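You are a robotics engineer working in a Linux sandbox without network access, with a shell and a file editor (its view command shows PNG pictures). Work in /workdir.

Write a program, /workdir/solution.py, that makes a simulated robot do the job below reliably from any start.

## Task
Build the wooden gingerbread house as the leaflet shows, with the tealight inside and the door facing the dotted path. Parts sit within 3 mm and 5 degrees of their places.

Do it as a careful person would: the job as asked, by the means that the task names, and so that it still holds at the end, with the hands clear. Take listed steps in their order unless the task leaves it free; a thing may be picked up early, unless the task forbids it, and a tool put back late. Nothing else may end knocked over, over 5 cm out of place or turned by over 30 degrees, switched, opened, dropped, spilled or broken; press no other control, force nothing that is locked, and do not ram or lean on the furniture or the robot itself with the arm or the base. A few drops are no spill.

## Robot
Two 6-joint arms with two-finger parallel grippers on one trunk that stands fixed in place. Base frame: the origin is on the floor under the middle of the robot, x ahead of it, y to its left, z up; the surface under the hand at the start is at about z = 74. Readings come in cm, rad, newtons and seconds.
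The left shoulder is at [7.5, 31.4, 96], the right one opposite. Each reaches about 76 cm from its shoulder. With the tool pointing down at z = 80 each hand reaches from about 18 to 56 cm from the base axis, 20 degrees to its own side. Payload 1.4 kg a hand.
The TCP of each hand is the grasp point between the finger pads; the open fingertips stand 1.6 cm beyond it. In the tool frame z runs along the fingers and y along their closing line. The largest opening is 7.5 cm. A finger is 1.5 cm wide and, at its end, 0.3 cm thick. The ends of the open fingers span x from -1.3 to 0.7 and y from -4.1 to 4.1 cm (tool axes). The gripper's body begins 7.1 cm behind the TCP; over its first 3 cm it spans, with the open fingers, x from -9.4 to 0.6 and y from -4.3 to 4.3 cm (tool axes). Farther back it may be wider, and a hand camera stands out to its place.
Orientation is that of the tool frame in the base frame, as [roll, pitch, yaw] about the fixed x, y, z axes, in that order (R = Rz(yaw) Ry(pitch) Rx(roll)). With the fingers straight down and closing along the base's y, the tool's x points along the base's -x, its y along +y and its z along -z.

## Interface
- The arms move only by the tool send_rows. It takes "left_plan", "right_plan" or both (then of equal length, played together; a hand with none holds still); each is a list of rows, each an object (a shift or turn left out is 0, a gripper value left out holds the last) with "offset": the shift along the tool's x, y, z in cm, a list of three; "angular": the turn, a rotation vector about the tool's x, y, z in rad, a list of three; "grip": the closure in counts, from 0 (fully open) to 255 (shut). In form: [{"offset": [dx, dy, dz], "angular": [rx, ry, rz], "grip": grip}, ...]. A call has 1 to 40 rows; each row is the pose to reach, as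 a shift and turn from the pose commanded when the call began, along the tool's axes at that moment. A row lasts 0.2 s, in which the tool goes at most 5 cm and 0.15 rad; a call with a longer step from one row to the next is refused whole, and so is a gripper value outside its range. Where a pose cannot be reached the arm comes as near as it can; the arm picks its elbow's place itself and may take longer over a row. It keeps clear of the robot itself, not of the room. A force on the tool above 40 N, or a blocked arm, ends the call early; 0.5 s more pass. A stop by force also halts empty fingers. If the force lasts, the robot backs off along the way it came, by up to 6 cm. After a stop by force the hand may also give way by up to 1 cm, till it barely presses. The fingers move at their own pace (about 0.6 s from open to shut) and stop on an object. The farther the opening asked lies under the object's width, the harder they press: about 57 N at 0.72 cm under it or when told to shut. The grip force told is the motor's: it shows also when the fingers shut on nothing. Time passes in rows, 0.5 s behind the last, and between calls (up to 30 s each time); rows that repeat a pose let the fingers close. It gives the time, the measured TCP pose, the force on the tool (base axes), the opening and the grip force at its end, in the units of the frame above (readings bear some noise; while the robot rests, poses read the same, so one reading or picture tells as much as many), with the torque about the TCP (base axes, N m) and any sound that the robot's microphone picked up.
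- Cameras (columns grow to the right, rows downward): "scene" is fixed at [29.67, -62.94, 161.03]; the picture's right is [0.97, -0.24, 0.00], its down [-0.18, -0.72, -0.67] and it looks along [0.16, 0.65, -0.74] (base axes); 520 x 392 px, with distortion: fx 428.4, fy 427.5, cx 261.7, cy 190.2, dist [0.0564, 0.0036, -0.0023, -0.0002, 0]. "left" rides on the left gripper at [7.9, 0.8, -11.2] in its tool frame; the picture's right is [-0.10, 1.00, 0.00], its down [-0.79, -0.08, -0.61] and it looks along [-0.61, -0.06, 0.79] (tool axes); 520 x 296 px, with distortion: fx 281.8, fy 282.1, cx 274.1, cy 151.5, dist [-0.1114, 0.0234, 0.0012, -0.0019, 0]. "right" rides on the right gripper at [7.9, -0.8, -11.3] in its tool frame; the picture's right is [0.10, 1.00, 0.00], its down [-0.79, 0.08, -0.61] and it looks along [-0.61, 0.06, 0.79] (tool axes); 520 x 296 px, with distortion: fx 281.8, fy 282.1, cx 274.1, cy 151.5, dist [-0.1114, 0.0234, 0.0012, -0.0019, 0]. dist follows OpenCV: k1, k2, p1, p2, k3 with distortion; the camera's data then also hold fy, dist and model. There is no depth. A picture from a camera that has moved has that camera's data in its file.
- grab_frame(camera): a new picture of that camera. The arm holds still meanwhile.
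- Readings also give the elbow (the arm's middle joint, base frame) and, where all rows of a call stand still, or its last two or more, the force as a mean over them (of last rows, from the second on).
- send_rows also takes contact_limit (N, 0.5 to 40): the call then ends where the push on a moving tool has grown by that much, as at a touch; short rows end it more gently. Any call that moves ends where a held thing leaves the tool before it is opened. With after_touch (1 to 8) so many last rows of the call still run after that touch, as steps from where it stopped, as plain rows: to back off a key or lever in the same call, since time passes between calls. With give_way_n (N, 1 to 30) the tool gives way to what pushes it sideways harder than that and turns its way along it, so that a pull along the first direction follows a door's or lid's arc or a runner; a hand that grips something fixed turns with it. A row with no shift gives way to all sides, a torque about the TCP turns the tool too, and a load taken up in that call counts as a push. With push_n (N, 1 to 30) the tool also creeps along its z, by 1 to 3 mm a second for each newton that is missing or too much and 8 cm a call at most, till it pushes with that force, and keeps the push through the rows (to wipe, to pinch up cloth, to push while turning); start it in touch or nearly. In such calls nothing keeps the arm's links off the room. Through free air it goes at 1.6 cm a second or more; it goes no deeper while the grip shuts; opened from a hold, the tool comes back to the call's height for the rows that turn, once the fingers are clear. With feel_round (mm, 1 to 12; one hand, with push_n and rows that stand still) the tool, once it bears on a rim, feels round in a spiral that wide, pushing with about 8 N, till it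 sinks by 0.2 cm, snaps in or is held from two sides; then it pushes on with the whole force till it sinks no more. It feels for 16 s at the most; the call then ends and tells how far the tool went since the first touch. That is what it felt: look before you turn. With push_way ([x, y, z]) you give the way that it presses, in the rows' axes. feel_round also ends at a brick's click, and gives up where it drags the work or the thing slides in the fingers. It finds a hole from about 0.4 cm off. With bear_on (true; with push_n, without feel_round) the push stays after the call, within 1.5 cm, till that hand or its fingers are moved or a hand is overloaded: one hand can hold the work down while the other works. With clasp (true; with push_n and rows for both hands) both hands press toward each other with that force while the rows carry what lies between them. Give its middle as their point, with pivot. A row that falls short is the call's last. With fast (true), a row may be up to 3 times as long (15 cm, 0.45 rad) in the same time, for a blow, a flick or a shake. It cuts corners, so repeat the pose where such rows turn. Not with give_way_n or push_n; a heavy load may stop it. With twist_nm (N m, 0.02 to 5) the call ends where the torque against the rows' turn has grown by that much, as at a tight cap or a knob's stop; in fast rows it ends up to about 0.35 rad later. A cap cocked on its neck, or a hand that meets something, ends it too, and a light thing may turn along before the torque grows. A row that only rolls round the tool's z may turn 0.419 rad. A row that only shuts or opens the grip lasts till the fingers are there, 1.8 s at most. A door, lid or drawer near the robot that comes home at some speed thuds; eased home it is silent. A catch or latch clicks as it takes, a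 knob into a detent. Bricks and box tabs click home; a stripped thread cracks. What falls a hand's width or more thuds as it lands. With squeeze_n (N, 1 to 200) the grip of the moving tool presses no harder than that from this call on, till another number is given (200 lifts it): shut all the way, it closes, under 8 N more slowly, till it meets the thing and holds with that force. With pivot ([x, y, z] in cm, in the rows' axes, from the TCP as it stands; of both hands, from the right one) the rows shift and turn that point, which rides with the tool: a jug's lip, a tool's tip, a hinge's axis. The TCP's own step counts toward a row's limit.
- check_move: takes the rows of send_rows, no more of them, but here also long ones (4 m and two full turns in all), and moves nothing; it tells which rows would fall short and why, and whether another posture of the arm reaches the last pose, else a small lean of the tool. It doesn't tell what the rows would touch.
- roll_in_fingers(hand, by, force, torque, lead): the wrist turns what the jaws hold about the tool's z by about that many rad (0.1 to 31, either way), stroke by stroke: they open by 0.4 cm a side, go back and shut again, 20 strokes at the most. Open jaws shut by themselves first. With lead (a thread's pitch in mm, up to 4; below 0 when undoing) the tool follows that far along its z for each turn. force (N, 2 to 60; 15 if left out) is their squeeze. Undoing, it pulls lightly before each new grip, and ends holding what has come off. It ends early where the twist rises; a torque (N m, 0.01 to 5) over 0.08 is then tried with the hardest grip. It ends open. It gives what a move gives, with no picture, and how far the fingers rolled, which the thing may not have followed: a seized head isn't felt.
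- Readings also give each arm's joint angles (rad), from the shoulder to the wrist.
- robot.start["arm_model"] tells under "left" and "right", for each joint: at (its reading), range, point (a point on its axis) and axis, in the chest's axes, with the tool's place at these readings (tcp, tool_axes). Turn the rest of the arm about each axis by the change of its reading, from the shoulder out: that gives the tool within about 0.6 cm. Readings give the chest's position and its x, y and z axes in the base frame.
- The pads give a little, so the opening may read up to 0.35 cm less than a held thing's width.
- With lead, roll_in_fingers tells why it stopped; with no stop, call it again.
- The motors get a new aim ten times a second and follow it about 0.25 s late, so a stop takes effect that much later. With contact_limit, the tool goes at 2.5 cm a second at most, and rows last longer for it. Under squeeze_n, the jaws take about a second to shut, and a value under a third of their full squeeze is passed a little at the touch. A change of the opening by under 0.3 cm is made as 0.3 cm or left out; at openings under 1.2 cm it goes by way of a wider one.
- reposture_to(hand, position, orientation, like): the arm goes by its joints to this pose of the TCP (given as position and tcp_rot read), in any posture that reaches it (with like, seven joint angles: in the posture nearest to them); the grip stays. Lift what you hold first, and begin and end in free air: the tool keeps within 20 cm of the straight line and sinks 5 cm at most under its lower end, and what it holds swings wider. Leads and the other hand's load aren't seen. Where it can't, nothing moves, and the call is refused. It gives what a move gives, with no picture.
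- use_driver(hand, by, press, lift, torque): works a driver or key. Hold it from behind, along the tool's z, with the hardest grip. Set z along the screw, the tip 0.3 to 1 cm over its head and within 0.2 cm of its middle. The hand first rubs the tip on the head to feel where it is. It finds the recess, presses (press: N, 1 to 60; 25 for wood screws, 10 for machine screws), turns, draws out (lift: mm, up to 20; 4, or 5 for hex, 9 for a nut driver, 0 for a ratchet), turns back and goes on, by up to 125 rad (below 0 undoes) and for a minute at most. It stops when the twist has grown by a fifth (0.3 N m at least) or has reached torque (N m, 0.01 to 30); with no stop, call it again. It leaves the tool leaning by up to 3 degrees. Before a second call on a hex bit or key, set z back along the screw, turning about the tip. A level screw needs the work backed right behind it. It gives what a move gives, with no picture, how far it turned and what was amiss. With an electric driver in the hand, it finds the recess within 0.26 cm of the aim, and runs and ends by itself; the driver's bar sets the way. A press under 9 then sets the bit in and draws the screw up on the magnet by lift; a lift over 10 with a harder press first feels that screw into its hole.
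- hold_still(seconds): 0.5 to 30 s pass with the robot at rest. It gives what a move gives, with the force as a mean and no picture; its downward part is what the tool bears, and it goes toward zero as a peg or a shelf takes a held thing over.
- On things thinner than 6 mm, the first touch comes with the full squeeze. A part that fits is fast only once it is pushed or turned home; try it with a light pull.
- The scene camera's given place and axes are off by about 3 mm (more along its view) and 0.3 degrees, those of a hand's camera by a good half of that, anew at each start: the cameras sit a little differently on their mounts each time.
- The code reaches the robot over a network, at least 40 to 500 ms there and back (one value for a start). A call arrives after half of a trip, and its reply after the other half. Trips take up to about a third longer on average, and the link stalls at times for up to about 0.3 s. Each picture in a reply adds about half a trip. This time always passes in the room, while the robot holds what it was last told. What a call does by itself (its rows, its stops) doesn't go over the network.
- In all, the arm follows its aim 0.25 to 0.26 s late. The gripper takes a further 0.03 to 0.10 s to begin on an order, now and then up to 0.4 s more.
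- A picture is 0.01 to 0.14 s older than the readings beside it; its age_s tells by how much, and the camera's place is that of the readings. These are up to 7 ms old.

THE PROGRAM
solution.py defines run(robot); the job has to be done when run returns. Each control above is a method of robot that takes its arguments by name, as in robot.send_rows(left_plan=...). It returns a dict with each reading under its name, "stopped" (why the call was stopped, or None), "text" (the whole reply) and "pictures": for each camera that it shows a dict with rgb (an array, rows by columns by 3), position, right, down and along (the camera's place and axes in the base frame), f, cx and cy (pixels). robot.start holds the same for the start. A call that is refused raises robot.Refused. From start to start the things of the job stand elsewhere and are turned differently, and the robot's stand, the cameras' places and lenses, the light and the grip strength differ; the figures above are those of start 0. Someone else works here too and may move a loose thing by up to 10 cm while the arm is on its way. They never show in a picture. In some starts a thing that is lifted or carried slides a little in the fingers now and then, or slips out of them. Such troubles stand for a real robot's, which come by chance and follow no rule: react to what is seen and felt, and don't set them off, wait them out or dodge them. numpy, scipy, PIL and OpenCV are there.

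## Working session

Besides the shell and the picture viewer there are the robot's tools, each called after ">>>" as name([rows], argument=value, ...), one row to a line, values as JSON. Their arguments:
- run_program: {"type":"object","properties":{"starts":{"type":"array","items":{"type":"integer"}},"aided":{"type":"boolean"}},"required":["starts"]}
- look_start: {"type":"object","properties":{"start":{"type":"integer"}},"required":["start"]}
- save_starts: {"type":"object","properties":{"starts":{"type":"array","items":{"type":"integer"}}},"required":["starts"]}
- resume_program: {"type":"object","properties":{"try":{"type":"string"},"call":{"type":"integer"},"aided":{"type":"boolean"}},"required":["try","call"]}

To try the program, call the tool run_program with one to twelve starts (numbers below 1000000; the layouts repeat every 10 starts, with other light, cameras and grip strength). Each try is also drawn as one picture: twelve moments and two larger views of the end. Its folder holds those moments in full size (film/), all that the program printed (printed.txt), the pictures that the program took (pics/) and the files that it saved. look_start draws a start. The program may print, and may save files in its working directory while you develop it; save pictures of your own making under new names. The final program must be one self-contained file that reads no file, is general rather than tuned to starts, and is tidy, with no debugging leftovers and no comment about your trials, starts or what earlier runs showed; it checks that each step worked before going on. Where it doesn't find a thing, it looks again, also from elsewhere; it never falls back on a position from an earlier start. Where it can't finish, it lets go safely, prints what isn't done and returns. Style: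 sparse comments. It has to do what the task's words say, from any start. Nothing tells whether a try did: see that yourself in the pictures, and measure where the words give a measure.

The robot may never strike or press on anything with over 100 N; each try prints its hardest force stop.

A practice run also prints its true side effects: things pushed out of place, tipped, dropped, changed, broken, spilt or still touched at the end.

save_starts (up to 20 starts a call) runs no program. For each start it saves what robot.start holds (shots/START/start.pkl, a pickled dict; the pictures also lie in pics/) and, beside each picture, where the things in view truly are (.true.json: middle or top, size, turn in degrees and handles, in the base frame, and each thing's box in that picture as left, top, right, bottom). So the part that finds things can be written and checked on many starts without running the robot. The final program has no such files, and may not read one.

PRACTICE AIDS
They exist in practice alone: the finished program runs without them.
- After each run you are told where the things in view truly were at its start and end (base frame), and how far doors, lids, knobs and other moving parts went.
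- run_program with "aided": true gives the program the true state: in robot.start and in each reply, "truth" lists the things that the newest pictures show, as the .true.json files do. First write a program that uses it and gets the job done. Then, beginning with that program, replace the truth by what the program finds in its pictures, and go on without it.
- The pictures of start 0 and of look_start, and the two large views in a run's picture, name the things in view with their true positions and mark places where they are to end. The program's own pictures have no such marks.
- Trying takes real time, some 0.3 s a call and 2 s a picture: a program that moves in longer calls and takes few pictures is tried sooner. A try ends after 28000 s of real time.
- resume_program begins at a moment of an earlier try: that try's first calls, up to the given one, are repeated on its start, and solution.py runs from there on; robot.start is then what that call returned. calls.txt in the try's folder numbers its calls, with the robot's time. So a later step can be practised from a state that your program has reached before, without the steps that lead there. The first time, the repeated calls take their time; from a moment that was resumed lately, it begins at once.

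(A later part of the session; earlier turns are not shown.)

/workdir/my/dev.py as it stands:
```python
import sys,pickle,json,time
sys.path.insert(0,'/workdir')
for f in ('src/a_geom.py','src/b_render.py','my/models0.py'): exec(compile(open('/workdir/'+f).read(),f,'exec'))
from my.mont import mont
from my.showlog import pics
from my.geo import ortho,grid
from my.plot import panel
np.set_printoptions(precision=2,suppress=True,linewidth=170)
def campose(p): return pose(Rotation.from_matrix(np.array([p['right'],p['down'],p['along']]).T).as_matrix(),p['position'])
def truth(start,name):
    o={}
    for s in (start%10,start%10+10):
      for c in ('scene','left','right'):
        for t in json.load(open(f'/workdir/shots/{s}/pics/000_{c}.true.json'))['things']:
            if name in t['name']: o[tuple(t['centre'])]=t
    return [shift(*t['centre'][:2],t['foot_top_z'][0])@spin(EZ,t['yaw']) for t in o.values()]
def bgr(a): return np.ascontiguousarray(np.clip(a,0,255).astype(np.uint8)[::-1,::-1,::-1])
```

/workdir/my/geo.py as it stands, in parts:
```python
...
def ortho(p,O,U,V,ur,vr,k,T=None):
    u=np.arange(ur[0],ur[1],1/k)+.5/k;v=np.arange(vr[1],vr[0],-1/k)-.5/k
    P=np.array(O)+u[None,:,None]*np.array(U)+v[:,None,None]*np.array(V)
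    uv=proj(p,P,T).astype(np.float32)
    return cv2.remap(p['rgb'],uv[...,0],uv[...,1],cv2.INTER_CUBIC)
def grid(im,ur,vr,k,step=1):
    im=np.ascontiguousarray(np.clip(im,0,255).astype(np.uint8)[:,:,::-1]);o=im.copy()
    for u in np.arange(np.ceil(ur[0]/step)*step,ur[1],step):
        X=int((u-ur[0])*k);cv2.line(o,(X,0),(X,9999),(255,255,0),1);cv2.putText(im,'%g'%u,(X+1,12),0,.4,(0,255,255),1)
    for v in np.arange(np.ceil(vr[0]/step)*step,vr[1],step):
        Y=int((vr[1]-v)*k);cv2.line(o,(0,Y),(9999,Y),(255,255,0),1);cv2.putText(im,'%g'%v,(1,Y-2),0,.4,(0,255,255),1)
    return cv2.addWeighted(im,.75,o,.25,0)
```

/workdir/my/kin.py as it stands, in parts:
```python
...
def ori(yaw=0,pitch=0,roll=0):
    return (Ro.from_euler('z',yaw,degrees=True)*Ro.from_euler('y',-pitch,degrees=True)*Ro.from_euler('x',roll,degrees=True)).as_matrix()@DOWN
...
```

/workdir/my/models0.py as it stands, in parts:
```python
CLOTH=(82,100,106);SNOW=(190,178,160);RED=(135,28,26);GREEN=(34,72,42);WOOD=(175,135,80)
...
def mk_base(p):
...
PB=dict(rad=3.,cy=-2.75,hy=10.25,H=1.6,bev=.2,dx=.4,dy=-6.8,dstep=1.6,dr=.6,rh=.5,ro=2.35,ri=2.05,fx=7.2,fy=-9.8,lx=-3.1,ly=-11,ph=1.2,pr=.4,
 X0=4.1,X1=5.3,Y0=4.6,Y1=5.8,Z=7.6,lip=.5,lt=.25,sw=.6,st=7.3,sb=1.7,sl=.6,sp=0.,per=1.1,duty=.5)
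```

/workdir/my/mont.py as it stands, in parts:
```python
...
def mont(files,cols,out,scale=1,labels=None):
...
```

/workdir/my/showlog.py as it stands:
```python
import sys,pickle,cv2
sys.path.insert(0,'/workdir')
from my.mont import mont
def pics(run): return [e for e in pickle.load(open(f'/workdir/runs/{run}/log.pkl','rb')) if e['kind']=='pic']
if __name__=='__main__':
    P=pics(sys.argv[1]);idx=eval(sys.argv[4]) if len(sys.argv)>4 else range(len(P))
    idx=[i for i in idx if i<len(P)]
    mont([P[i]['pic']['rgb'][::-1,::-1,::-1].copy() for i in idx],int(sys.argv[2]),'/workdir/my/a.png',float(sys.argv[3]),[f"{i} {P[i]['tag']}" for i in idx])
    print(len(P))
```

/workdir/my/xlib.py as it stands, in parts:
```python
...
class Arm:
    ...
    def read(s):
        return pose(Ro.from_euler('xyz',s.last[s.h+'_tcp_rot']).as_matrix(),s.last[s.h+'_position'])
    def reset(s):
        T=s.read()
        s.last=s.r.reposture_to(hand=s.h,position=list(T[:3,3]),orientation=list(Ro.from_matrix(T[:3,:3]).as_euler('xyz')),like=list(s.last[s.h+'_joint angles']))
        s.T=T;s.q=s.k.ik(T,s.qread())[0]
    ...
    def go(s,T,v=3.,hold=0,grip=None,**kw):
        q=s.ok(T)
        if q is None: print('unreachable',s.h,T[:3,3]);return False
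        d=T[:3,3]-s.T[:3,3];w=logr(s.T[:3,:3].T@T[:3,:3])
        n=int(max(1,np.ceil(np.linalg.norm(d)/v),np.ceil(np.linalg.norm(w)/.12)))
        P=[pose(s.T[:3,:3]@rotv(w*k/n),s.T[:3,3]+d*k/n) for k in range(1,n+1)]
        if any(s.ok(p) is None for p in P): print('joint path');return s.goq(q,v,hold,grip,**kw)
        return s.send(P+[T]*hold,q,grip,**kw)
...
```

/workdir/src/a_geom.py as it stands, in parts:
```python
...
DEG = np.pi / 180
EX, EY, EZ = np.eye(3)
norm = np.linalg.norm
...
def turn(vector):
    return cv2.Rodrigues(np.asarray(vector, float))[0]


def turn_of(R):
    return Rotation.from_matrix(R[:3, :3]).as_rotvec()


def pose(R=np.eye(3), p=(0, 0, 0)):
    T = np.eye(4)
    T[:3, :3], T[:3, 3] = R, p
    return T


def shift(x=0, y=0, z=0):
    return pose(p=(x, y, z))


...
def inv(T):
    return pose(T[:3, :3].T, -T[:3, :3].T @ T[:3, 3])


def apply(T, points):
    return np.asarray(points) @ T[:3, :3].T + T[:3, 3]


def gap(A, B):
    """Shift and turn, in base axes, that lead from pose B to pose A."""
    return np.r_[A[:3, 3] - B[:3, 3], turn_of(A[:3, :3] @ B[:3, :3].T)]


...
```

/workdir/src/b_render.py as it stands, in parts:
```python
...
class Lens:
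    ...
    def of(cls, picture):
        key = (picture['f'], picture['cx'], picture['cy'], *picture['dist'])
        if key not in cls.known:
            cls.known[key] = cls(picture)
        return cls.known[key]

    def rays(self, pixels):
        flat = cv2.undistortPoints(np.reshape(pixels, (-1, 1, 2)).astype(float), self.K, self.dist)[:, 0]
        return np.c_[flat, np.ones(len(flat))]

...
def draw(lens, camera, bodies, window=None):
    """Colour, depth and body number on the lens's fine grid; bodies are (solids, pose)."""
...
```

View /workdir/my/a.png

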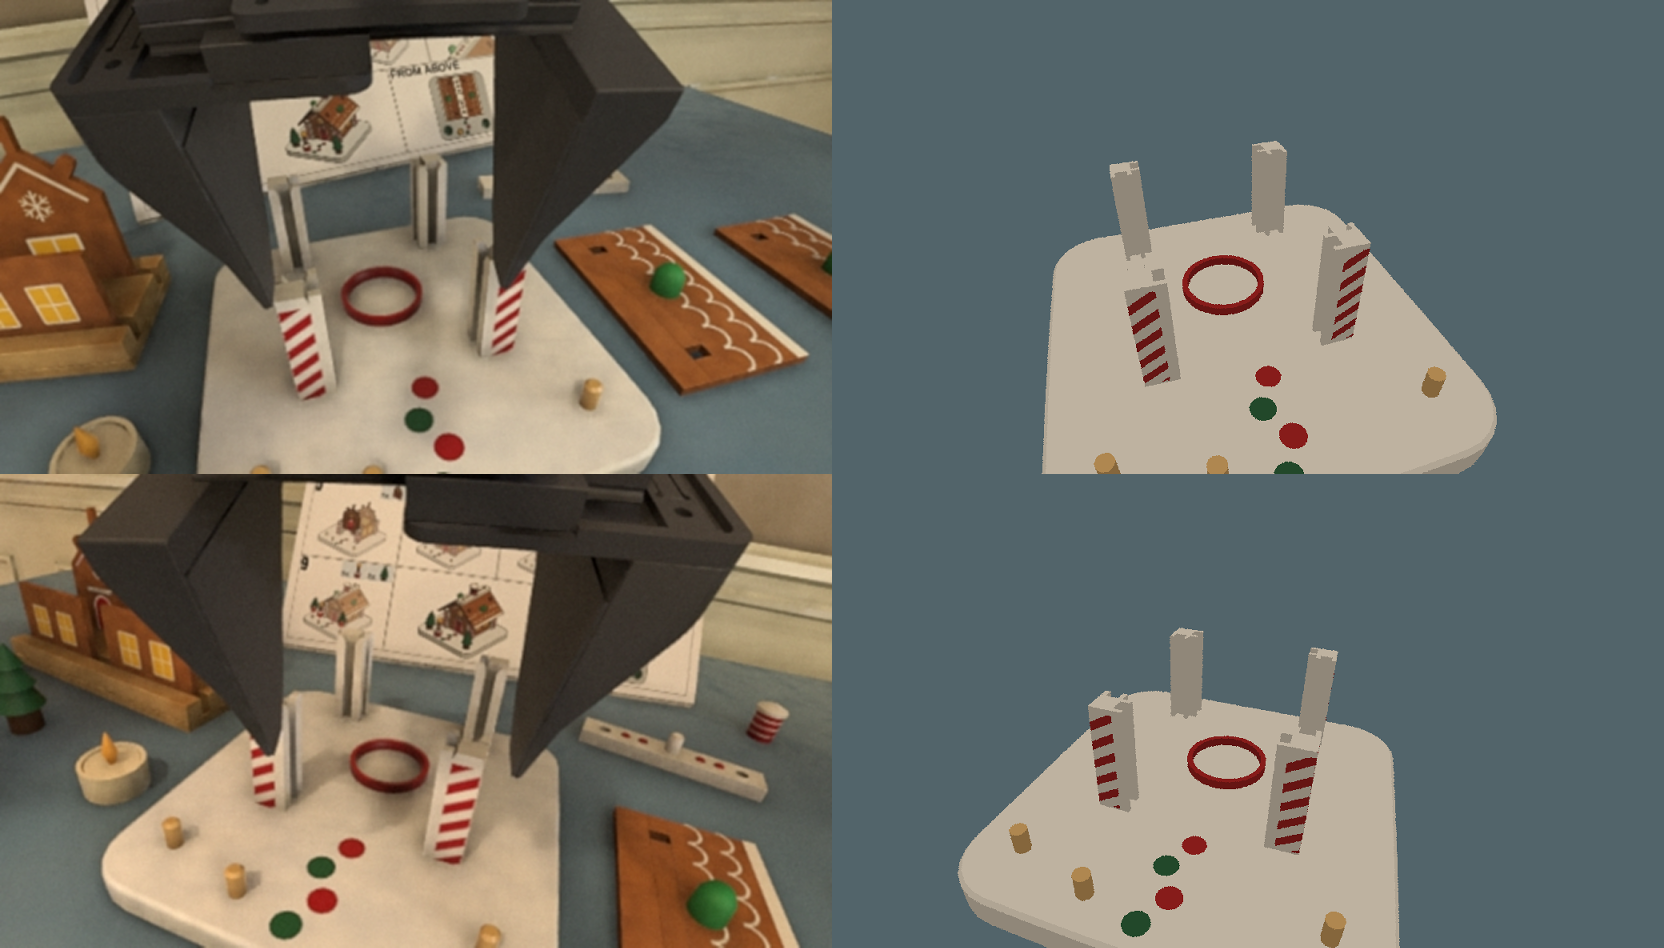

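```bash
cd /workdir; cat > src/d_fit.py <<'E'


# ---------------------------------------------------------------- fitting shapes to pictures

OPPONENT = np.float32([[.5, 1.1, .6], [.5, -1.1, .6], [.5, 0, -1.2]]) / np.float32(SNOW)[:, None]
PROFILE = np.arange(-3, 3.1, .5)


class Frame:
    """A pose that is known only roughly; spread is in its own axes, in cm and degrees."""

    def __init__(self, T, spread=None):
        self.T = T
        self.loosen(spread)

    def loosen(self, spread):
        self.prior, self.error = self.T, np.zeros(6)
        self.stiff = None if spread is None else np.diag(1 / np.multiply(spread, [1, 1, 1, DEG, DEG, DEG]) ** 2)
        return self


def placed(chain):
    T = np.eye(4)
    for frame in chain:
        T = T @ frame.T
    return T


class Body:
    """Solids at the end of a chain of frames; one that isn't tracked only hides others."""

    def __init__(self, solids, *chain, tracked=True):
        self.solids, self.chain, self.tracked = solids, chain, tracked
        self.edges = self.matched = 0

    @property
    def T(self):
        return placed(self.chain)

    @property
    def share(self):
        return self.matched / max(self.edges, 1)

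    def corners(self):
        return apply(self.T, np.vstack([solid.corners for solid in self.solids]))


def balanced(rgb):
    """The picture with the table cloth brought to its known colour."""
    rgb = rgb.astype(np.float32)
    small = cv2.resize(rgb, None, fx=.25, fy=.25, interpolation=cv2.INTER_AREA).reshape(-1, 3)
    red, green, blue = small.T
    cloth = small[(blue > 1.02 * red) & (green > 1.08 * red) & (blue > .85 * green) & (green > 45)]
    if len(cloth) < 150:
        return rgb
    return rgb * (np.float32(CLOTH) / np.median(cloth[cloth[:, 1] >= np.median(cloth[:, 1])], axis=0))


class View:
    def __init__(self, picture, *chain):
        self.lens, self.chain, self.rgb = Lens.of(picture), chain, balanced(picture['rgb'])
        self.tones, self.blur = self.rgb @ OPPONENT, .9

    @property
    def T(self):
        return placed(self.chain)

    def pixels(self, points):
        return self.lens.pixels(apply(inv(self.T), points))


def sampled(image, spots):
    spots = spots.astype(np.float32)
    return cv2.remap(image, spots[..., 0], spots[..., 1], cv2.INTER_LINEAR, borderMode=cv2.BORDER_REPLICATE)


class Edges:
    """The colour edges that the tracked bodies should show in a view, each with its profile."""

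    def __init__(self, view, bodies, most=350):
        self.view, self.bodies, fine, camera = view, bodies, Lens.FINE, view.T
        corners = np.vstack([body.corners() for body in bodies if body.tracked])
        window = y0, y1, x0, x1 = view.lens.window(apply(inv(camera), corners), 16)
        self.owner = np.zeros(0, int)
        if min(y1 - y0, x1 - x0) < 24:
            return
        drawn = draw(view.lens, camera, [(body.solids, body.T) for body in bodies], window)
        colour, depth, owner = (layer[y0:y1, x0:x1] for layer in drawn)
        tones = cv2.transform(colour, OPPONENT.T)
        soft = cv2.GaussianBlur(tones, (0, 0), view.blur * fine)

        size = np.ones((1, 3), np.float32)
        steps = [cv2.transform(cv2.absdiff(tones[:-1, :-1], other), size) > .42
                 for other in (tones[1:, :-1], tones[:-1, 1:])]
        row, col = np.nonzero((steps[0] | steps[1])[7:-7, 7:-7])
        row, col = row + 7, col + 7
        down = steps[0][row, col]
        nearer = depth[row + down, col + ~down] < depth[row, col]
        front = row + (down & nearer), col + (~down & nearer)
        tracked = np.array([body.tracked for body in bodies] + [False])
        cells = (row // 4 * 1000 + col // 4) * len(tracked) + owner[front]
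        keep = np.random.default_rng(0).permutation(np.unique(cells, return_index=True)[1])
        keep = keep[tracked[owner[front][keep]]]
        keep = np.concatenate([keep[owner[front][keep] == n][:most] for n in range(len(bodies))])
        if not len(keep):
            return
        spot = np.c_[col + ~down / 2, row + down / 2][keep]
        far, owner = depth[front][keep], owner[front][keep]

        around = spot[:, None] + np.array(list(itertools.product((-2, 0, 2), repeat=2)))
        gx, gy = (sampled(soft, around + e) - sampled(soft, around - e) for e in np.eye(2))
        a, b = (gx * gx - gy * gy).sum((1, 2)), 2 * (gx * gy).sum((1, 2))
        angle = np.arctan2(b, a) / 2
        normal = np.c_[np.cos(angle), np.sin(angle)]
        profile = sampled(soft, spot[:, None] + fine * PROFILE[:, None] * normal[:, None])
        profile -= profile.mean(1, keepdims=True)
        strength = norm(profile, axis=(1, 2))
        good = (np.hypot(a, b) > .7 * (gx * gx + gy * gy).sum((1, 2))) & (strength > .3)
        if not good.any():
            return
        self.owner, self.normal, self.strength = owner[good], normal[good], strength[good]
        self.profile = profile[good] / self.strength[:, None, None]
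        self.spot = (spot[good] + (x0, y0) + .5) / fine - .5
        self.local = apply(camera, view.lens.rays(self.spot) * far[good, None])
        for n in np.unique(self.owner):
            self.local[self.owner == n] = apply(inv(bodies[n].T), self.local[self.owner == n])

    def points(self):
        poses = np.array([body.T for body in self.bodies])[self.owner]
        return np.einsum('nij,nj->ni', poses[:, :3, :3], self.local) + poses[:, :3, 3]

    def match(self, reach):
        """Looks along each edge's normal, up to reach pixels, for its profile."""
        here = self.view.pixels(self.points())
        moves = np.arange(-reach, reach + .1, .5)
        line = np.arange(PROFILE[0] - reach, PROFILE[-1] + reach + .1, .5)
        strip = sampled(self.view.tones, here[:, None] + line[:, None] * self.normal[:, None])
        pieces = np.lib.stride_tricks.sliding_window_view(strip, len(PROFILE), axis=1)
        overlap = np.einsum('nmcp,npc->nm', pieces, self.profile)
        power = np.einsum('nmcp,nmcp->nm', pieces, pieces) - (pieces.sum(3) ** 2).sum(2) / len(PROFILE)
        alike = overlap / np.sqrt(np.maximum(power, 0) + (.15 * self.strength[:, None]) ** 2)
        score = alike * np.clip(overlap / self.strength[:, None] / .5, 0, 1) - .15 * (moves / reach) ** 2
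        index, best = np.arange(len(here)), np.clip(score.argmax(1), 1, len(moves) - 2)
        before, peak, after = (alike[index, best + k] for k in (-1, 0, 1))
        move = moves[best] + .25 * np.clip((after - before) / np.maximum(2 * peak - before - after, 1e-4), -2, 2)
        self.goal = here + move[:, None] * self.normal
        inside = ((self.goal > 2) & (self.goal < np.array(self.view.lens.size[::-1]) - 3)).all(1)
        self.weight = np.clip((score[index, best] - .55) / .3, 0, 1) * np.minimum(self.strength, 1.2) * inside

    def misses(self):
        return ((self.view.pixels(self.points()) - self.goal) * self.normal).sum(1)

    def slopes(self, frames):
        """How each edge moves in the picture as each frame shifts and turns in its own axes."""
        points = self.points()
        here = self.view.pixels(points)
        pull = np.stack([((self.view.pixels(points + .01 * e) - here) * self.normal).sum(1) / .01
                         for e in np.eye(3)], 1)
        J = np.zeros((len(points), len(frames), 6))
        chains = [(self.view.chain, -1, slice(None))]
        chains += [(self.bodies[n].chain, 1, self.owner == n) for n in np.unique(self.owner)]
        for chain, sign, mine in chains:
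            for k, frame in enumerate(chain):
                if frame in frames:
                    T = placed(chain[:k + 1])
                    both = np.c_[pull[mine] @ T[:3, :3], np.cross(points[mine] - T[:3, 3], pull[mine]) @ T[:3, :3]]
                    J[mine, frames.index(frame)] += sign * both
        return J.reshape(len(points), -1)


def fit(views, bodies, rounds=((8, 5), (4, 2.5), (2,))):
    """Moves the loose frames till the bodies' edges lie on those of the pictures."""
    frames = list(dict.fromkeys(f for item in views + bodies for f in item.chain if f.stiff is not None))
    sets = []
    for reaches in rounds:
        sets = [edges for edges in (Edges(view, bodies) for view in views) if len(edges.owner)]
        for reach in reaches:
            for edges in sets:
                edges.match(reach)
            for scale in (.5 * reach, .25 * reach, .2 * reach):
                settle(frames, sets, scale)
    for n, body in enumerate(bodies):
        body.edges = sum((edges.owner == n).sum() for edges in sets)
        body.matched = sum(((edges.owner == n) & (edges.weight > .1) & (abs(edges.misses()) < 1)).sum()
                           for edges in sets)
    return sets


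def settle(frames, sets, scale):
    H, g = np.zeros((6 * len(frames),) * 2), np.zeros(6 * len(frames))
    for k, frame in enumerate(frames):
        off, mine = inv(frame.prior) @ frame.T, slice(6 * k, 6 * k + 6)
        H[mine, mine], g[mine] = frame.stiff, frame.stiff @ np.r_[off[:3, 3], turn_of(off)]
    for edges in sets:
        miss, J = edges.misses(), edges.slopes(frames)
        # Neighbouring edge points err together, so each counts for little.
        weight = edges.weight / (1 + (miss / scale) ** 2) / (1 + scale) ** 2
        H += J.T @ (J * weight[:, None])
        g += J.T @ (miss * weight)
    cover = np.linalg.inv(H)
    for frame, step, error in zip(frames, (-cover @ g).reshape(-1, 6), np.sqrt(np.diag(cover)).reshape(-1, 6)):
        frame.T, frame.error = frame.T @ pose(turn(step[3:]), step[:3]), error
E
python3 - <<'E'
s=open('/workdir/my/dev.py').read()
s=s.replace("'my/models0.py')","'my/models0.py','src/d_fit.py')")
s+='''
def overlay(view,bodies,k=2,sets=None):
    c,d,o=draw(view.lens,view.T,[(b.solids,b.T) for b in bodies])
    im=cv2.resize(view.rgb,None,fx=2,fy=2,interpolation=cv2.INTER_CUBIC)
    if sets is None:
        e=(np.abs(np.diff(c,axis=0,append=0)).sum(2)>60)|(np.abs(np.diff(c,axis=1,append=0)).sum(2)>60)
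        im[e]=.35*im[e]+.65*np.array([0,255,255])
    if k!=2: im=cv2.resize(im,None,fx=k/2,fy=k/2,interpolation=cv2.INTER_AREA if k<2 else cv2.INTER_LINEAR)
    im=np.ascontiguousarray(im)
    for E in sets or []:
        if E.view is view:
            for u,w,m in zip(view.pixels(E.points()),E.weight,E.misses()):
                cv2.circle(im,tuple(((u+.5)*k).astype(int).tolist()),1,(0,255,0) if w>.1 and abs(m)<1 else (255,255,0) if w>.1 else (255,0,255),-1)
    return bgr(im)
def coarse(view,bodies,R=26):
    # image-shift search as a camera turn
    E=Edges(view,bodies)
    if not len(E.owner): return 0
    best=[]
    sh=np.array(list(itertools.product(np.arange(-R,R+1,2.),repeat=2)))
    k=np.arange(len(E.owner))[:250]
    a=sampled(view.tones,E.spot[k][None]+sh[:,None]+2*E.normal[k])-sampled(view.tones,E.spot[k][None]+sh[:,None]-2*E.normal[k])
    t=E.profile[k,-3]-E.profile[k,2];t/=norm(t,axis=1)[:,None]+.1
    sc=np.clip((a*t).sum(2)/np.sqrt((a*a).sum(2)+.03),0,1)**2
    s=sh[sc.mean(1).argmax()];f=view.lens.K[0,0]
    view.chain[-1].T=view.chain[-1].T@pose(turn([s[1]/f,-s[0]/f,0]))
    return s
'''
open('/workdir/my/dev.py','w').write(s)
E
python3 - <<'E'
from my.dev import *
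L=[];out={}
M=mk_base(PB)
for run,st in (('007_start7',7),('007_start2',2)):
  P=pics(run);B=truth(st,'base')[0]@shift(0,2.75)
  for i,e in enumerate(P):
    if e['tag']!='base':continue
    p=e['pic'];cam=Frame(campose(p),[1,1,1,3,3,3]);v=View(p,cam);b=Body(M,Frame(B))
    t=time.time();s=coarse(v,[b]);S=fit([v],[b],((10,6),(6,4),(3,),(2,)))
    g=gap(cam.T,cam.prior);print(run,i,e['h'],s,b.edges,round(b.share,2),g[:3],g[3:]/DEG,round(time.time()-t,2))
    out[run,i]=inv(B)@cam.T
    if len(L)<4 and i in(0,1,20,21):L.append(overlay(v,[b],1.8,S))
pickle.dump(out,open('my/basecams.pkl','wb'))
mont(L,2,'my/a.png')
E
```

```text
007_start7 0 left [ 4. -8.] 314 0.75 [-0.51 -0.68 -0.19] [-0.08 -2.39  0.19] 0.22
007_start7 1 left [ 6. -6.] 327 0.69 [-0.64 -0.76 -0.49] [-0.19 -2.84  0.52] 0.2
007_start7 2 left [ 8. -6.] 325 0.55 [-0.58 -0.72 -0.14] [ 0.14 -2.21 -0.4 ] 0.17
007_start7 3 left [  0. -10.] 319 0.72 [-0.74 -0.7  -0.07] [-0.2  -2.63 -0.24] 0.2
007_start7 4 left [ 8. -6.] 328 0.67 [-0.57 -0.58 -0.55] [-0.59 -2.78 -0.19] 0.26
007_start7 19 right [ 8. -2.] 318 0.63 [ 0.11  0.28 -0.65] [-2.01 -2.24  1.63] 0.21
007_start7 20 right [ 4. -2.] 334 0.59 [ 0.11 -0.14 -0.89] [-1.73 -2.4   1.16] 0.19
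007_start7 21 right [6. 0.] 334 0.7 [ 0.05  0.7  -0.33] [-1.95 -2.31  2.  ] 0.2
007_start2 0 left [  0. -12.] 320 0.78 [-0.85 -0.76 -0.38] [-0.06 -4.28  0.8 ] 0.21
007_start2 1 left [  6. -12.] 323 0.62 [-0.79 -0.86 -0.34] [ 0.11 -4.3   0.68] 0.21
007_start2 2 left [  8. -16.] 320 0.59 [-0.7  -0.87 -0.17] [-0.4  -4.17  0.19] 0.17
007_start2 3 left [ -6. -12.] 316 0.7 [-0.8  -0.99  0.14] [ 0.39 -3.93  0.2 ] 0.21
007_start2 4 left [  6. -12.] 329 0.68 [-0.86 -0.67 -0.71] [ 0.11 -4.51 -0.31] 0.25
007_start2 17 right [-2.  0.] 305 0.71 [-0.46 -0.18 -0.08] [ 1.89  1.06 -3.3 ] 0.24
007_start2 18 right [-2.  4.] 323 0.54 [-0.46 -0.31 -0.24] [ 2.76  1.08 -2.47] 0.21
007_start2 19 right [-6.  2.] 323 0.78 [-0.48 -0.44 -0.35] [ 2.12  1.36 -2.7 ] 0.21
```

View /workdir/my/a.png

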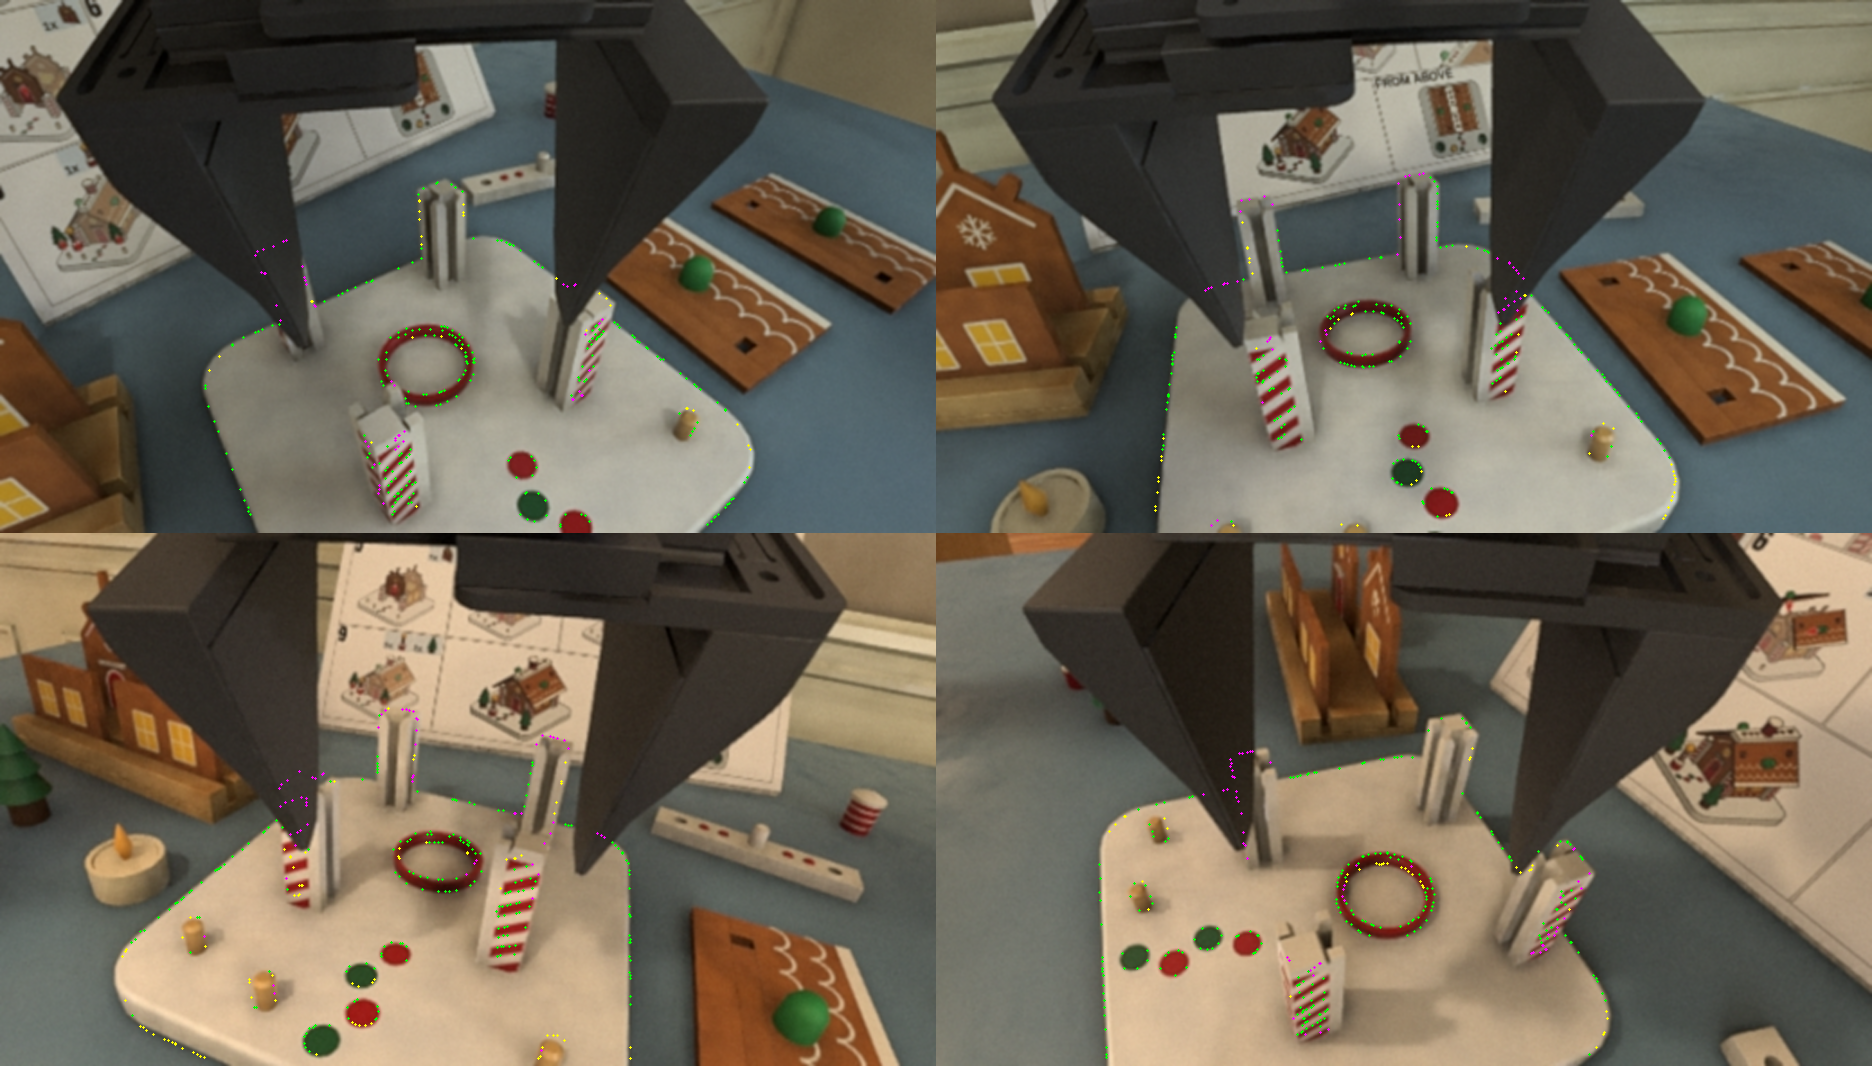

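```bash
cd /workdir; cat >> my/dev.py <<'E'
def soft_of(view,bodies):
    c,d,o=draw(view.lens,view.T,[(b.solids,b.T) for b in bodies])
    return cv2.GaussianBlur(cv2.transform(c,OPPONENT.T),(0,0),view.blur*2)
def refine(cases,mk,P,names,iters=3,reach=2,h=.05,sig=.3,hs={}):
    """cases: (views, bodies, bodies using mk (or (body,fn)))"""
    P=dict(P);P0=dict(P)
    def use(M,mine):
        for b in mine:
            if isinstance(b,tuple): b[0].solids=b[1](M)
            else: b.solids=M
    for it in range(iters):
        M=mk(P);H=np.eye(len(names))/sig**2;g=np.array([P[n]-P0[n] for n in names])/sig**2;rs=[];sh=[]
        Ms=[[mk({**P,n:P[n]+s*hs.get(n,h)}) for s in(-1,1)] for n in names]
        for views,bodies,mine in cases:
            use(M,mine);S=fit(views,bodies,((reach+1,reach),(reach,)))
            sh.append(np.mean([(b[0] if isinstance(b,tuple) else b).share for b in mine]))
            frames=list(dict.fromkeys(f for item in views+bodies for f in item.chain if f.stiff is not None))
            A=[];r=[];w=[]
            for E in S:
                line=((E.spot+.5)*2-.5)[:,None]+2*PROFILE[:,None]*E.normal[:,None]
                s0=soft_of(E.view,bodies);dt=(sampled(s0,line+.5*E.normal[:,None])-sampled(s0,line-.5*E.normal[:,None]))*2
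                dt-=dt.mean(1,keepdims=True);J=[]
                for n,ms in zip(names,Ms):
                    t=[]
                    for m in ms: use(m,mine);t.append(sampled(soft_of(E.view,bodies),line))
                    J.append(-((t[1]-t[0])*dt).sum((1,2))/((dt*dt).sum((1,2))+1e-6)/(2*hs.get(n,h)))
                use(M,mine)
                m=E.misses();A.append(np.c_[np.array(J).T,E.slopes(frames)]);r.append(m);w.append(E.weight/(1+(m/(.3*reach))**2))
            if not A: continue
            A=np.vstack(A);r=np.concatenate(r);w=np.concatenate(w);rs.append(np.abs(r[w>.05]))
            F=A.T@(A*w[:,None]);f=A.T@(r*w);k=len(names)
            for j,fr in enumerate(frames):
                off=inv(fr.prior)@fr.T;s=slice(k+6*j,k+6*j+6);F[s,s]+=fr.stiff;f[s]+=fr.stiff@np.r_[off[:3,3],turn_of(off)]
            G=F[:k,k:]@np.linalg.inv(F[k:,k:]);H+=F[:k,:k]-G@F[k:,:k];g+=f[:k]-G@f[k:]
        C=np.linalg.inv(H);d=-C@g
        for n,x in zip(names,d):P[n]=float(P[n]+np.clip(x,-.25,.25))
        print('it',it,'med',np.median(np.concatenate(rs)).round(3),'share',np.mean(sh).round(2),'maxstep',np.abs(d).max().round(3))
    print(' '.join('%s=%.3f(%.0f)'%(n,P[n],1000*s) for n,s in zip(names,np.sqrt(np.diag(C)))))
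    for c in cases: use(mk(P),c[2])
    return P
E
python3 - <<'E'
from my.dev import *
C=pickle.load(open('my/basecams.pkl','rb'));cases=[]
for (run,i),T in C.items():
    p=pics(run)[i]['pic'];v=View(p,Frame(T,[1,1,1,3,3,3]));b=Body(None,Frame(np.eye(4)));cases.append(([v],[b],[b]));v.p=p
P=refine(cases,mk_base,PB,'rad H bev dx dy dstep dr rh ro ri fx fy lx ly ph pr X1 Y1 Z sw st sl sp per duty'.split(),5)
pickle.dump(P,open('my/PB.pkl','wb'))
pickle.dump({k:c[0][0].T for k,c in zip(C,cases)},open('my/basecams.pkl','wb'))
L=[]
for k,sx,sy,ax in ((1,-1,-1,'y'),(2,1,-1,'y'),(6,1,-1,'y'),(10,-1,-1,'y'),(3,-1,-1,'x'),(7,1,-1,'x'),(7,1,1,'x'),(3,-1,1,'x')):
    v=cases[k][0][0]
    if ax=='y': O,U=[sx*4.7,sy*P['Y1'],0],[1,0,0]
    else: O,U=[sx*P['X1'],sy*5.2,0],[0,sx,0]
    L.append(grid(ortho(v.p,O,U,EZ,(-1.6,1.6),(1,8.5),70,v.T),(-1.6,1.6),(1,8.5),70))
mont(L,8,'my/a.png')
E
```

```text
it 0 med 0.352 share 0.68 maxstep 0.282
it 1 med 0.203 share 0.8 maxstep 0.17
it 2 med 0.16 share 0.83 maxstep 0.16
it 3 med 0.133 share 0.84 maxstep 0.024
it 4 med 0.129 share 0.85 maxstep 0.009
rad=2.519(22) H=1.492(15) bev=0.159(13) dx=0.401(5) dy=-6.795(11) dstep=1.604(7) dr=0.630(4) rh=0.559(17) ro=2.338(8) ri=2.014(9) fx=7.100(12) fy=-9.902(12) lx=-2.999(15) ly=-11.000(16) ph=1.256(25) pr=0.394(7) X1=5.423(8) Y1=5.935(9) Z=7.508(21) sw=0.593(12) st=6.954(37) sl=0.624(17) sp=0.220(25) per=1.108(8) duty=0.508(16)
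```

View /workdir/my/a.png

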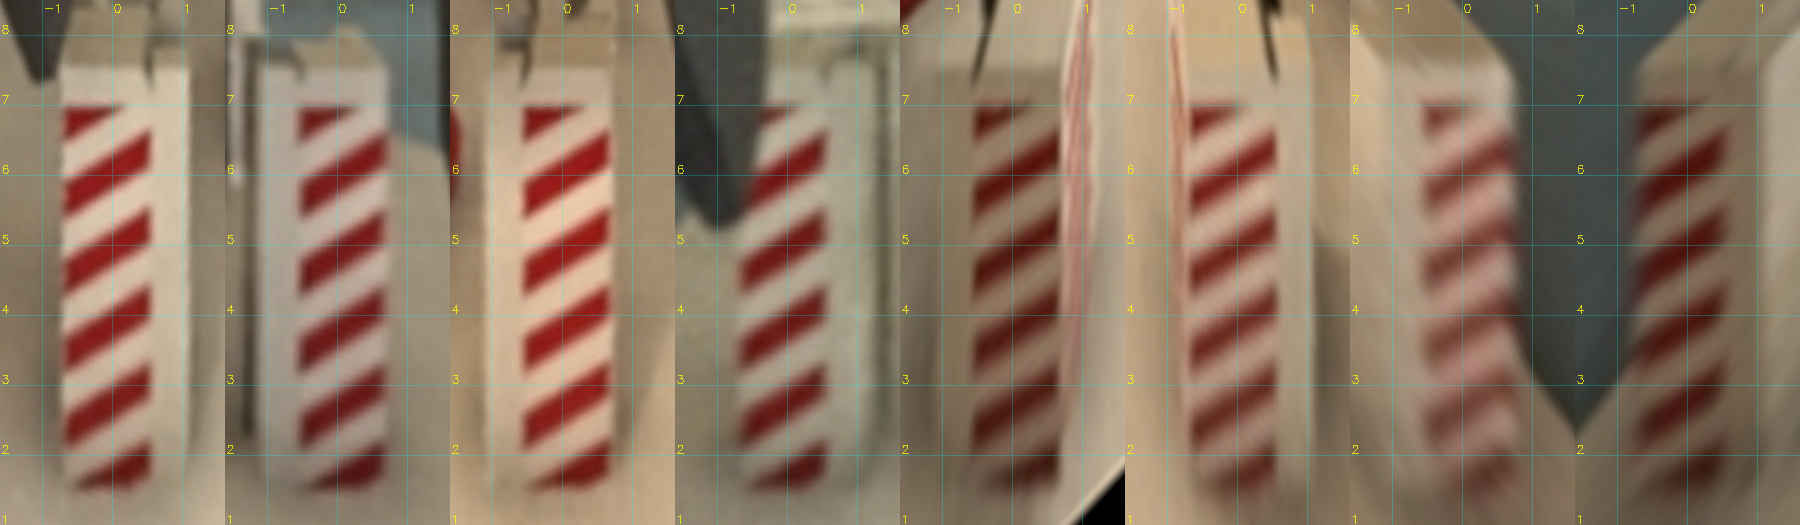

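```bash
cd /workdir; cat > my/x5.py <<'E'
def run(robot):
    log=[]
    L=Arm(robot,'left',log);R=Arm(robot,'right',log)
    def snap(A,tag):
        A.snap(tag);log[-1].update(TL=L.read(),TR=R.read(),wL=L.last['left_width'],wR=R.last['right_width'])
    try:
        L.reset();R.reset()
        R.go(pose(ori(0,0),[29,-42,98]));L.go(pose(ori(-10,10),[38,25,98]))
        L.go(pose(ori(-15,45),[62,16,96]))
        for g in (0,60,120,180,230,255):
            L.go(L.T,grip=g,hold=4);snap(L,'own')
        L.go(pose(ori(-10,10),[38,25,98]),grip=0)
        L.go(pose(ori(-80,12),[42,14,92]))
        for yaw,p in ((0,0),(90,0),(-80,0),(45,0),(-40,0),(0,40)):
            R.go(pose(ori(yaw,p),[42,-4,84]),hold=2);snap(L,'gripper')
            R.go(R.T,grip=255,hold=4);snap(L,'gripper')
            R.go(R.T,grip=0,hold=4)
        R.go(pose(ori(0,0),[38,-22,92]))
        L.go(pose(ori(-80,40),[38,22,100]))
        for yaw,p in ((0,0),(-80,0),(0,40)):
            R.go(pose(ori(yaw,p),[38,-18,88]),hold=2);snap(L,'far');L.snap('scene','scene');log[-1].update(TL=L.read(),TR=R.read())
        L.go(pose(ori(0,0),[28,42,98]))
        R.go(pose(ori(20,45),[62,0,96]))
        for g in (0,60,120,180,230,255):
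            R.go(R.T,grip=g,hold=4);snap(R,'own')
    finally:
        pickle.dump(log,open('log.pkl','wb'))
E
cat my/kin.py my/xlib.py my/x5.py > solution.py
```

```text
(no output)
```

>>> run_program(starts=[0])

```text
start 0: the program ran to its end; ended at 133 s after 74 calls; force stops 0; side effects: none; picture: runs/009_start0/film.png
truly, at the start (base frame, cm): snowy house base middle [57.7, 2.4, 77.8], turned -84.0 degrees; door gable middle [59.1, 37.8, 81.0], turned -82.0 degrees; window gable middle [60.6, 26.3, 81.0], turned -82.0 degrees; side wall middle [54.3, 37.2, 77.9], turned -82.0 degrees; side wall middle [55.8, 25.7, 77.9], turned -82.0 degrees; roof panel middle [51.6, -17.4, 75.2], turned -88.0 degrees; roof panel middle [51.2, -29.5, 75.2], turned -91.0 degrees; ridge bar middle [67.7, -17.9, 75.2], turned -12.0 degrees; chimney middle [62.7, -34.8, 75.6], turned -100.0 degrees; battery tealight middle [42.5, 11.2, 75.8], turned -110.0 degrees; wooden fir middle [36.4, 19.5, 77.1], turned -61.0 degrees; wooden fir middle [44.5, 29.1, 77.1], turned -108.0 degrees; striped lamp post middle [49.1, 35.9, 77.1], turned -84.0 degrees; slotted wall holder middle [57.4, 31.8, 75.1], turned -82.0 degrees
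truly, at the end (base frame, cm): snowy house base middle [57.7, 2.4, 77.8], turned -84.0 degrees; door gable middle [59.1, 37.8, 81.0], turned -82.0 degrees; window gable middle [60.6, 26.3, 81.0], turned -82.0 degrees; side wall middle [54.3, 37.2, 77.9], turned -82.0 degrees; side wall middle [55.8, 25.7, 77.9], turned -82.0 degrees; roof panel middle [51.6, -17.4, 75.2], turned -88.0 degrees; roof panel middle [51.2, -29.5, 75.2], turned -91.0 degrees; ridge bar middle [67.7, -17.9, 75.2], turned -12.0 degrees; chimney middle [62.7, -34.8, 75.6], turned -100.0 degrees; battery tealight middle [42.5, 11.2, 75.8], turned -110.0 degrees; wooden fir middle [36.4, 19.5, 77.1], turned -61.0 degrees; wooden fir middle [44.5, 29.1, 77.1], turned -108.0 degrees; striped lamp post middle [49.1, 35.9, 77.1], turned -84.0 degrees; slotted wall holder middle [57.4, 31.8, 75.1], turned -82.0 degrees
[('right hand out of reach, approached as far as the arm can', 'row 10 (row 10: the arm would meet the other arm; short by 0.0 cm and 0.14 rad)')] None
unreachable right [62.  0. 96.]
```

```bash
cd /workdir; ls runs; python3 my/showlog.py 009_start0 4 0.95 "[0,3,5,24,6,7,8,9,10,11,12,16,18,20,22,29]"
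```

```text
002_start1
003_start0
004_start0
005_start1
006_start7
007_start2
007_start7
008_start1
009_start0
30
```

View /workdir/my/a.png

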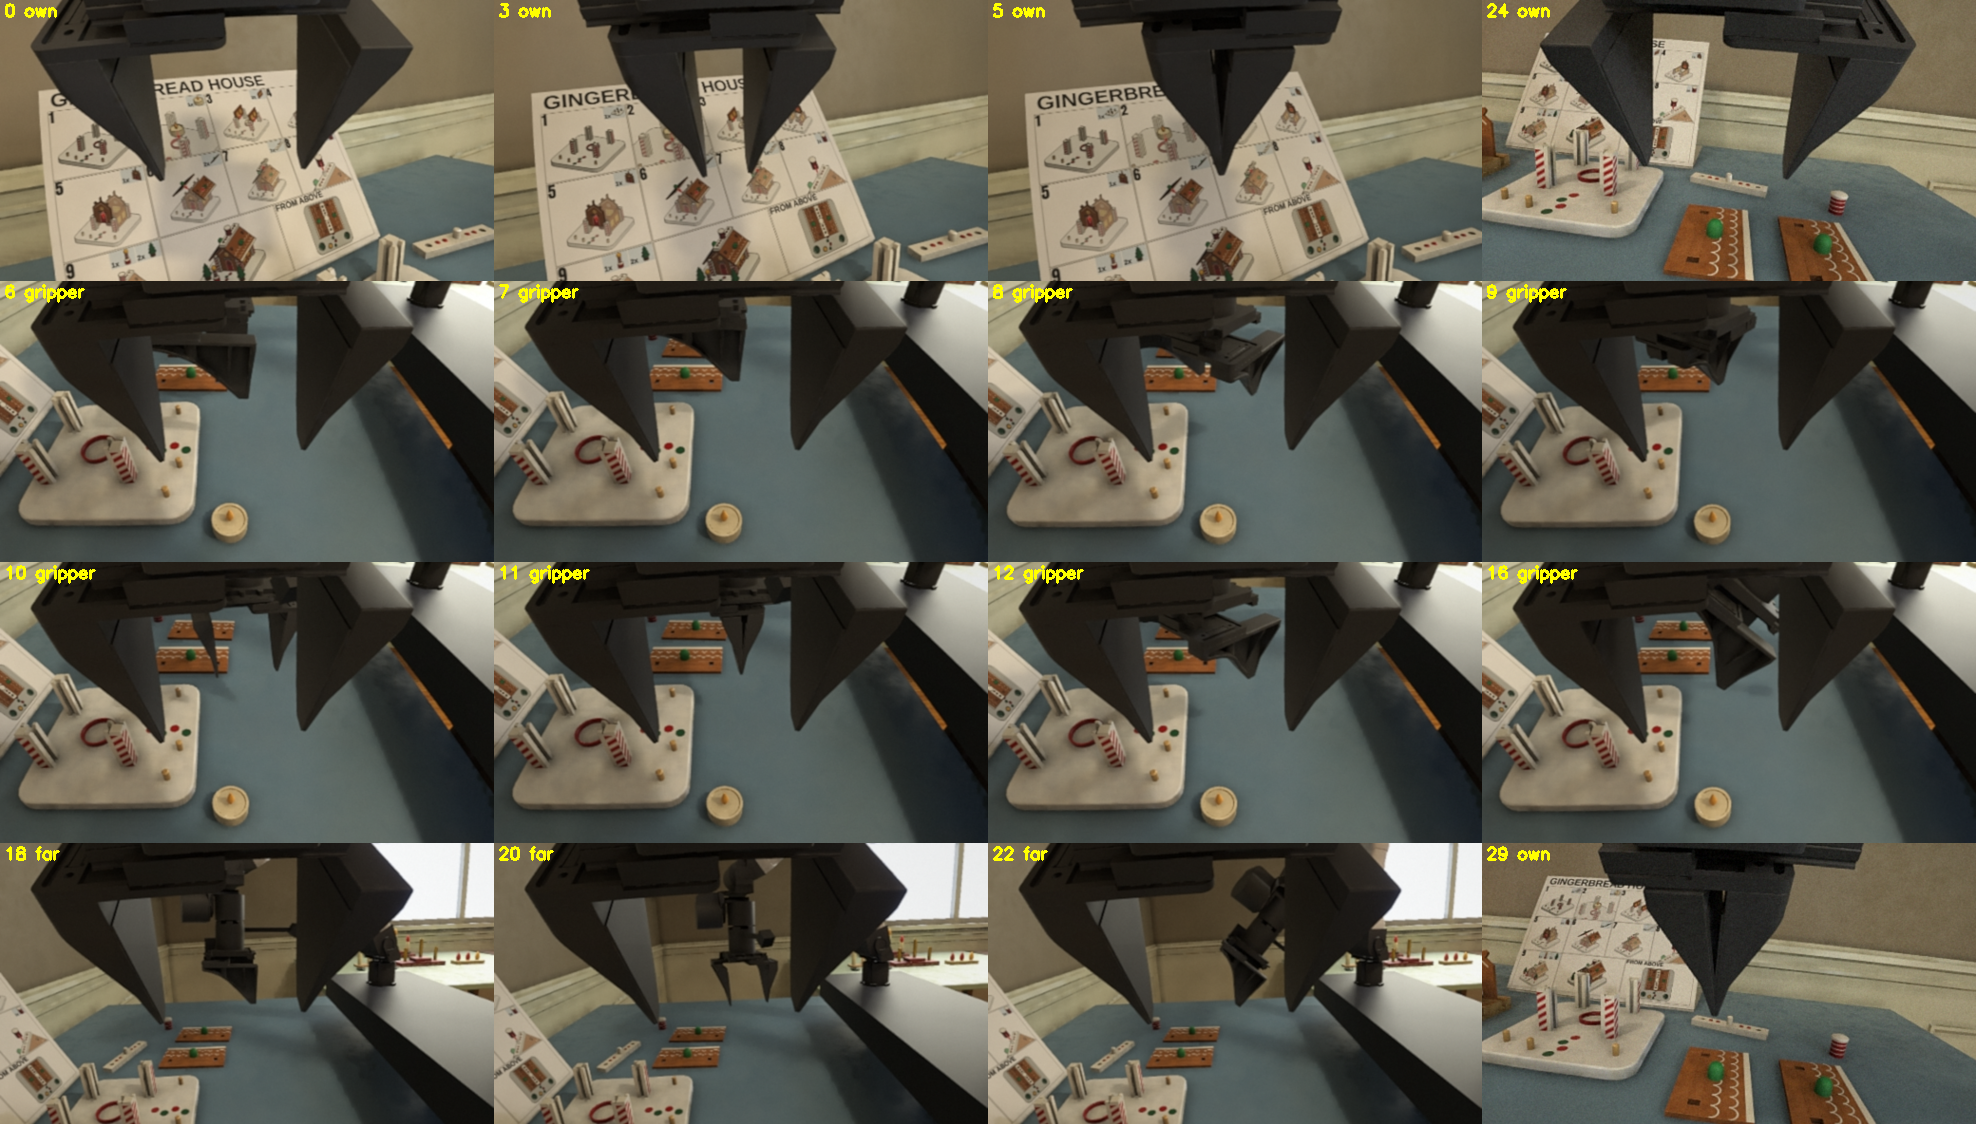

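```bash
cd /workdir; python3 - <<'E'
from my.dev import *
P=pics('009_start0');L=[]
def g(im): return 255*(np.clip(im,0,255)/160.)**.6
for i,pl in ((6,4.0),(7,0),(16,4.),(18,0),(22,0)):
    e=P[i];T=e['TR'];p=e['pic']
    ur,vr=((-12,4),(-4,12)) if i<18 else ((-18,14),(-4,28))
    k=30 if i<18 else 15
    L.append(grid(g(ortho(p,apply(T,[0,pl,0]),T[:3,0],-T[:3,2],ur,vr,k)),ur,vr,k,1 if i<18 else 2))
for i in (10,11,20):
    e=P[i];T=e['TR'];p=e['pic']
    ur,vr=((-8,8),(-4,12)) if i<18 else ((-16,16),(-4,28));k=30 if i<18 else 15
    L.append(grid(g(ortho(p,apply(T,[0,0,0]),-T[:3,1],-T[:3,2],ur,vr,k)),ur,vr,k,1 if i<18 else 2))
mont(L,4,'my/a.png')
for s in (0,1,7):
  S=pickle.load(open(f'shots/{s}/start.pkl','rb'))
  for h in('left','right'):
    T=pose(Rotation.from_euler('xyz',S[h+'_tcp_rot']).as_matrix(),S[h+'_position']);X=inv(T)@campose(S['pictures'][h]);print(h,X[:3,3],X[:3,:3].round(3).tolist(),S['pictures'][h]['f'],S['pictures'][h]['cx'])
E
```

```text
left [  7.89   0.74 -11.25] [[-0.098, -0.787, -0.609], [0.995, -0.078, -0.059], [-0.001, -0.612, 0.791]] 281.8 274.1
right [  7.88  -0.85 -11.29] [[0.098, -0.787, -0.609], [0.995, 0.076, 0.061], [-0.002, -0.612, 0.791]] 281.8 274.1
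left [  7.89   0.81 -11.3 ] [[-0.099, -0.787, -0.608], [0.995, -0.078, -0.061], [0.001, -0.611, 0.791]] 281.8 274.1
right [  7.86  -0.72 -11.28] [[0.096, -0.788, -0.608], [0.995, 0.076, 0.059], [-0.001, -0.61, 0.792]] 281.8 274.1
left [  7.9    0.81 -11.25] [[-0.099, -0.787, -0.609], [0.995, -0.078, -0.061], [0.001, -0.612, 0.791]] 281.8 274.1
right [  7.85  -0.71 -11.29] [[0.096, -0.788, -0.608], [0.995, 0.077, 0.058], [0.001, -0.611, 0.792]] 281.8 274.1
```

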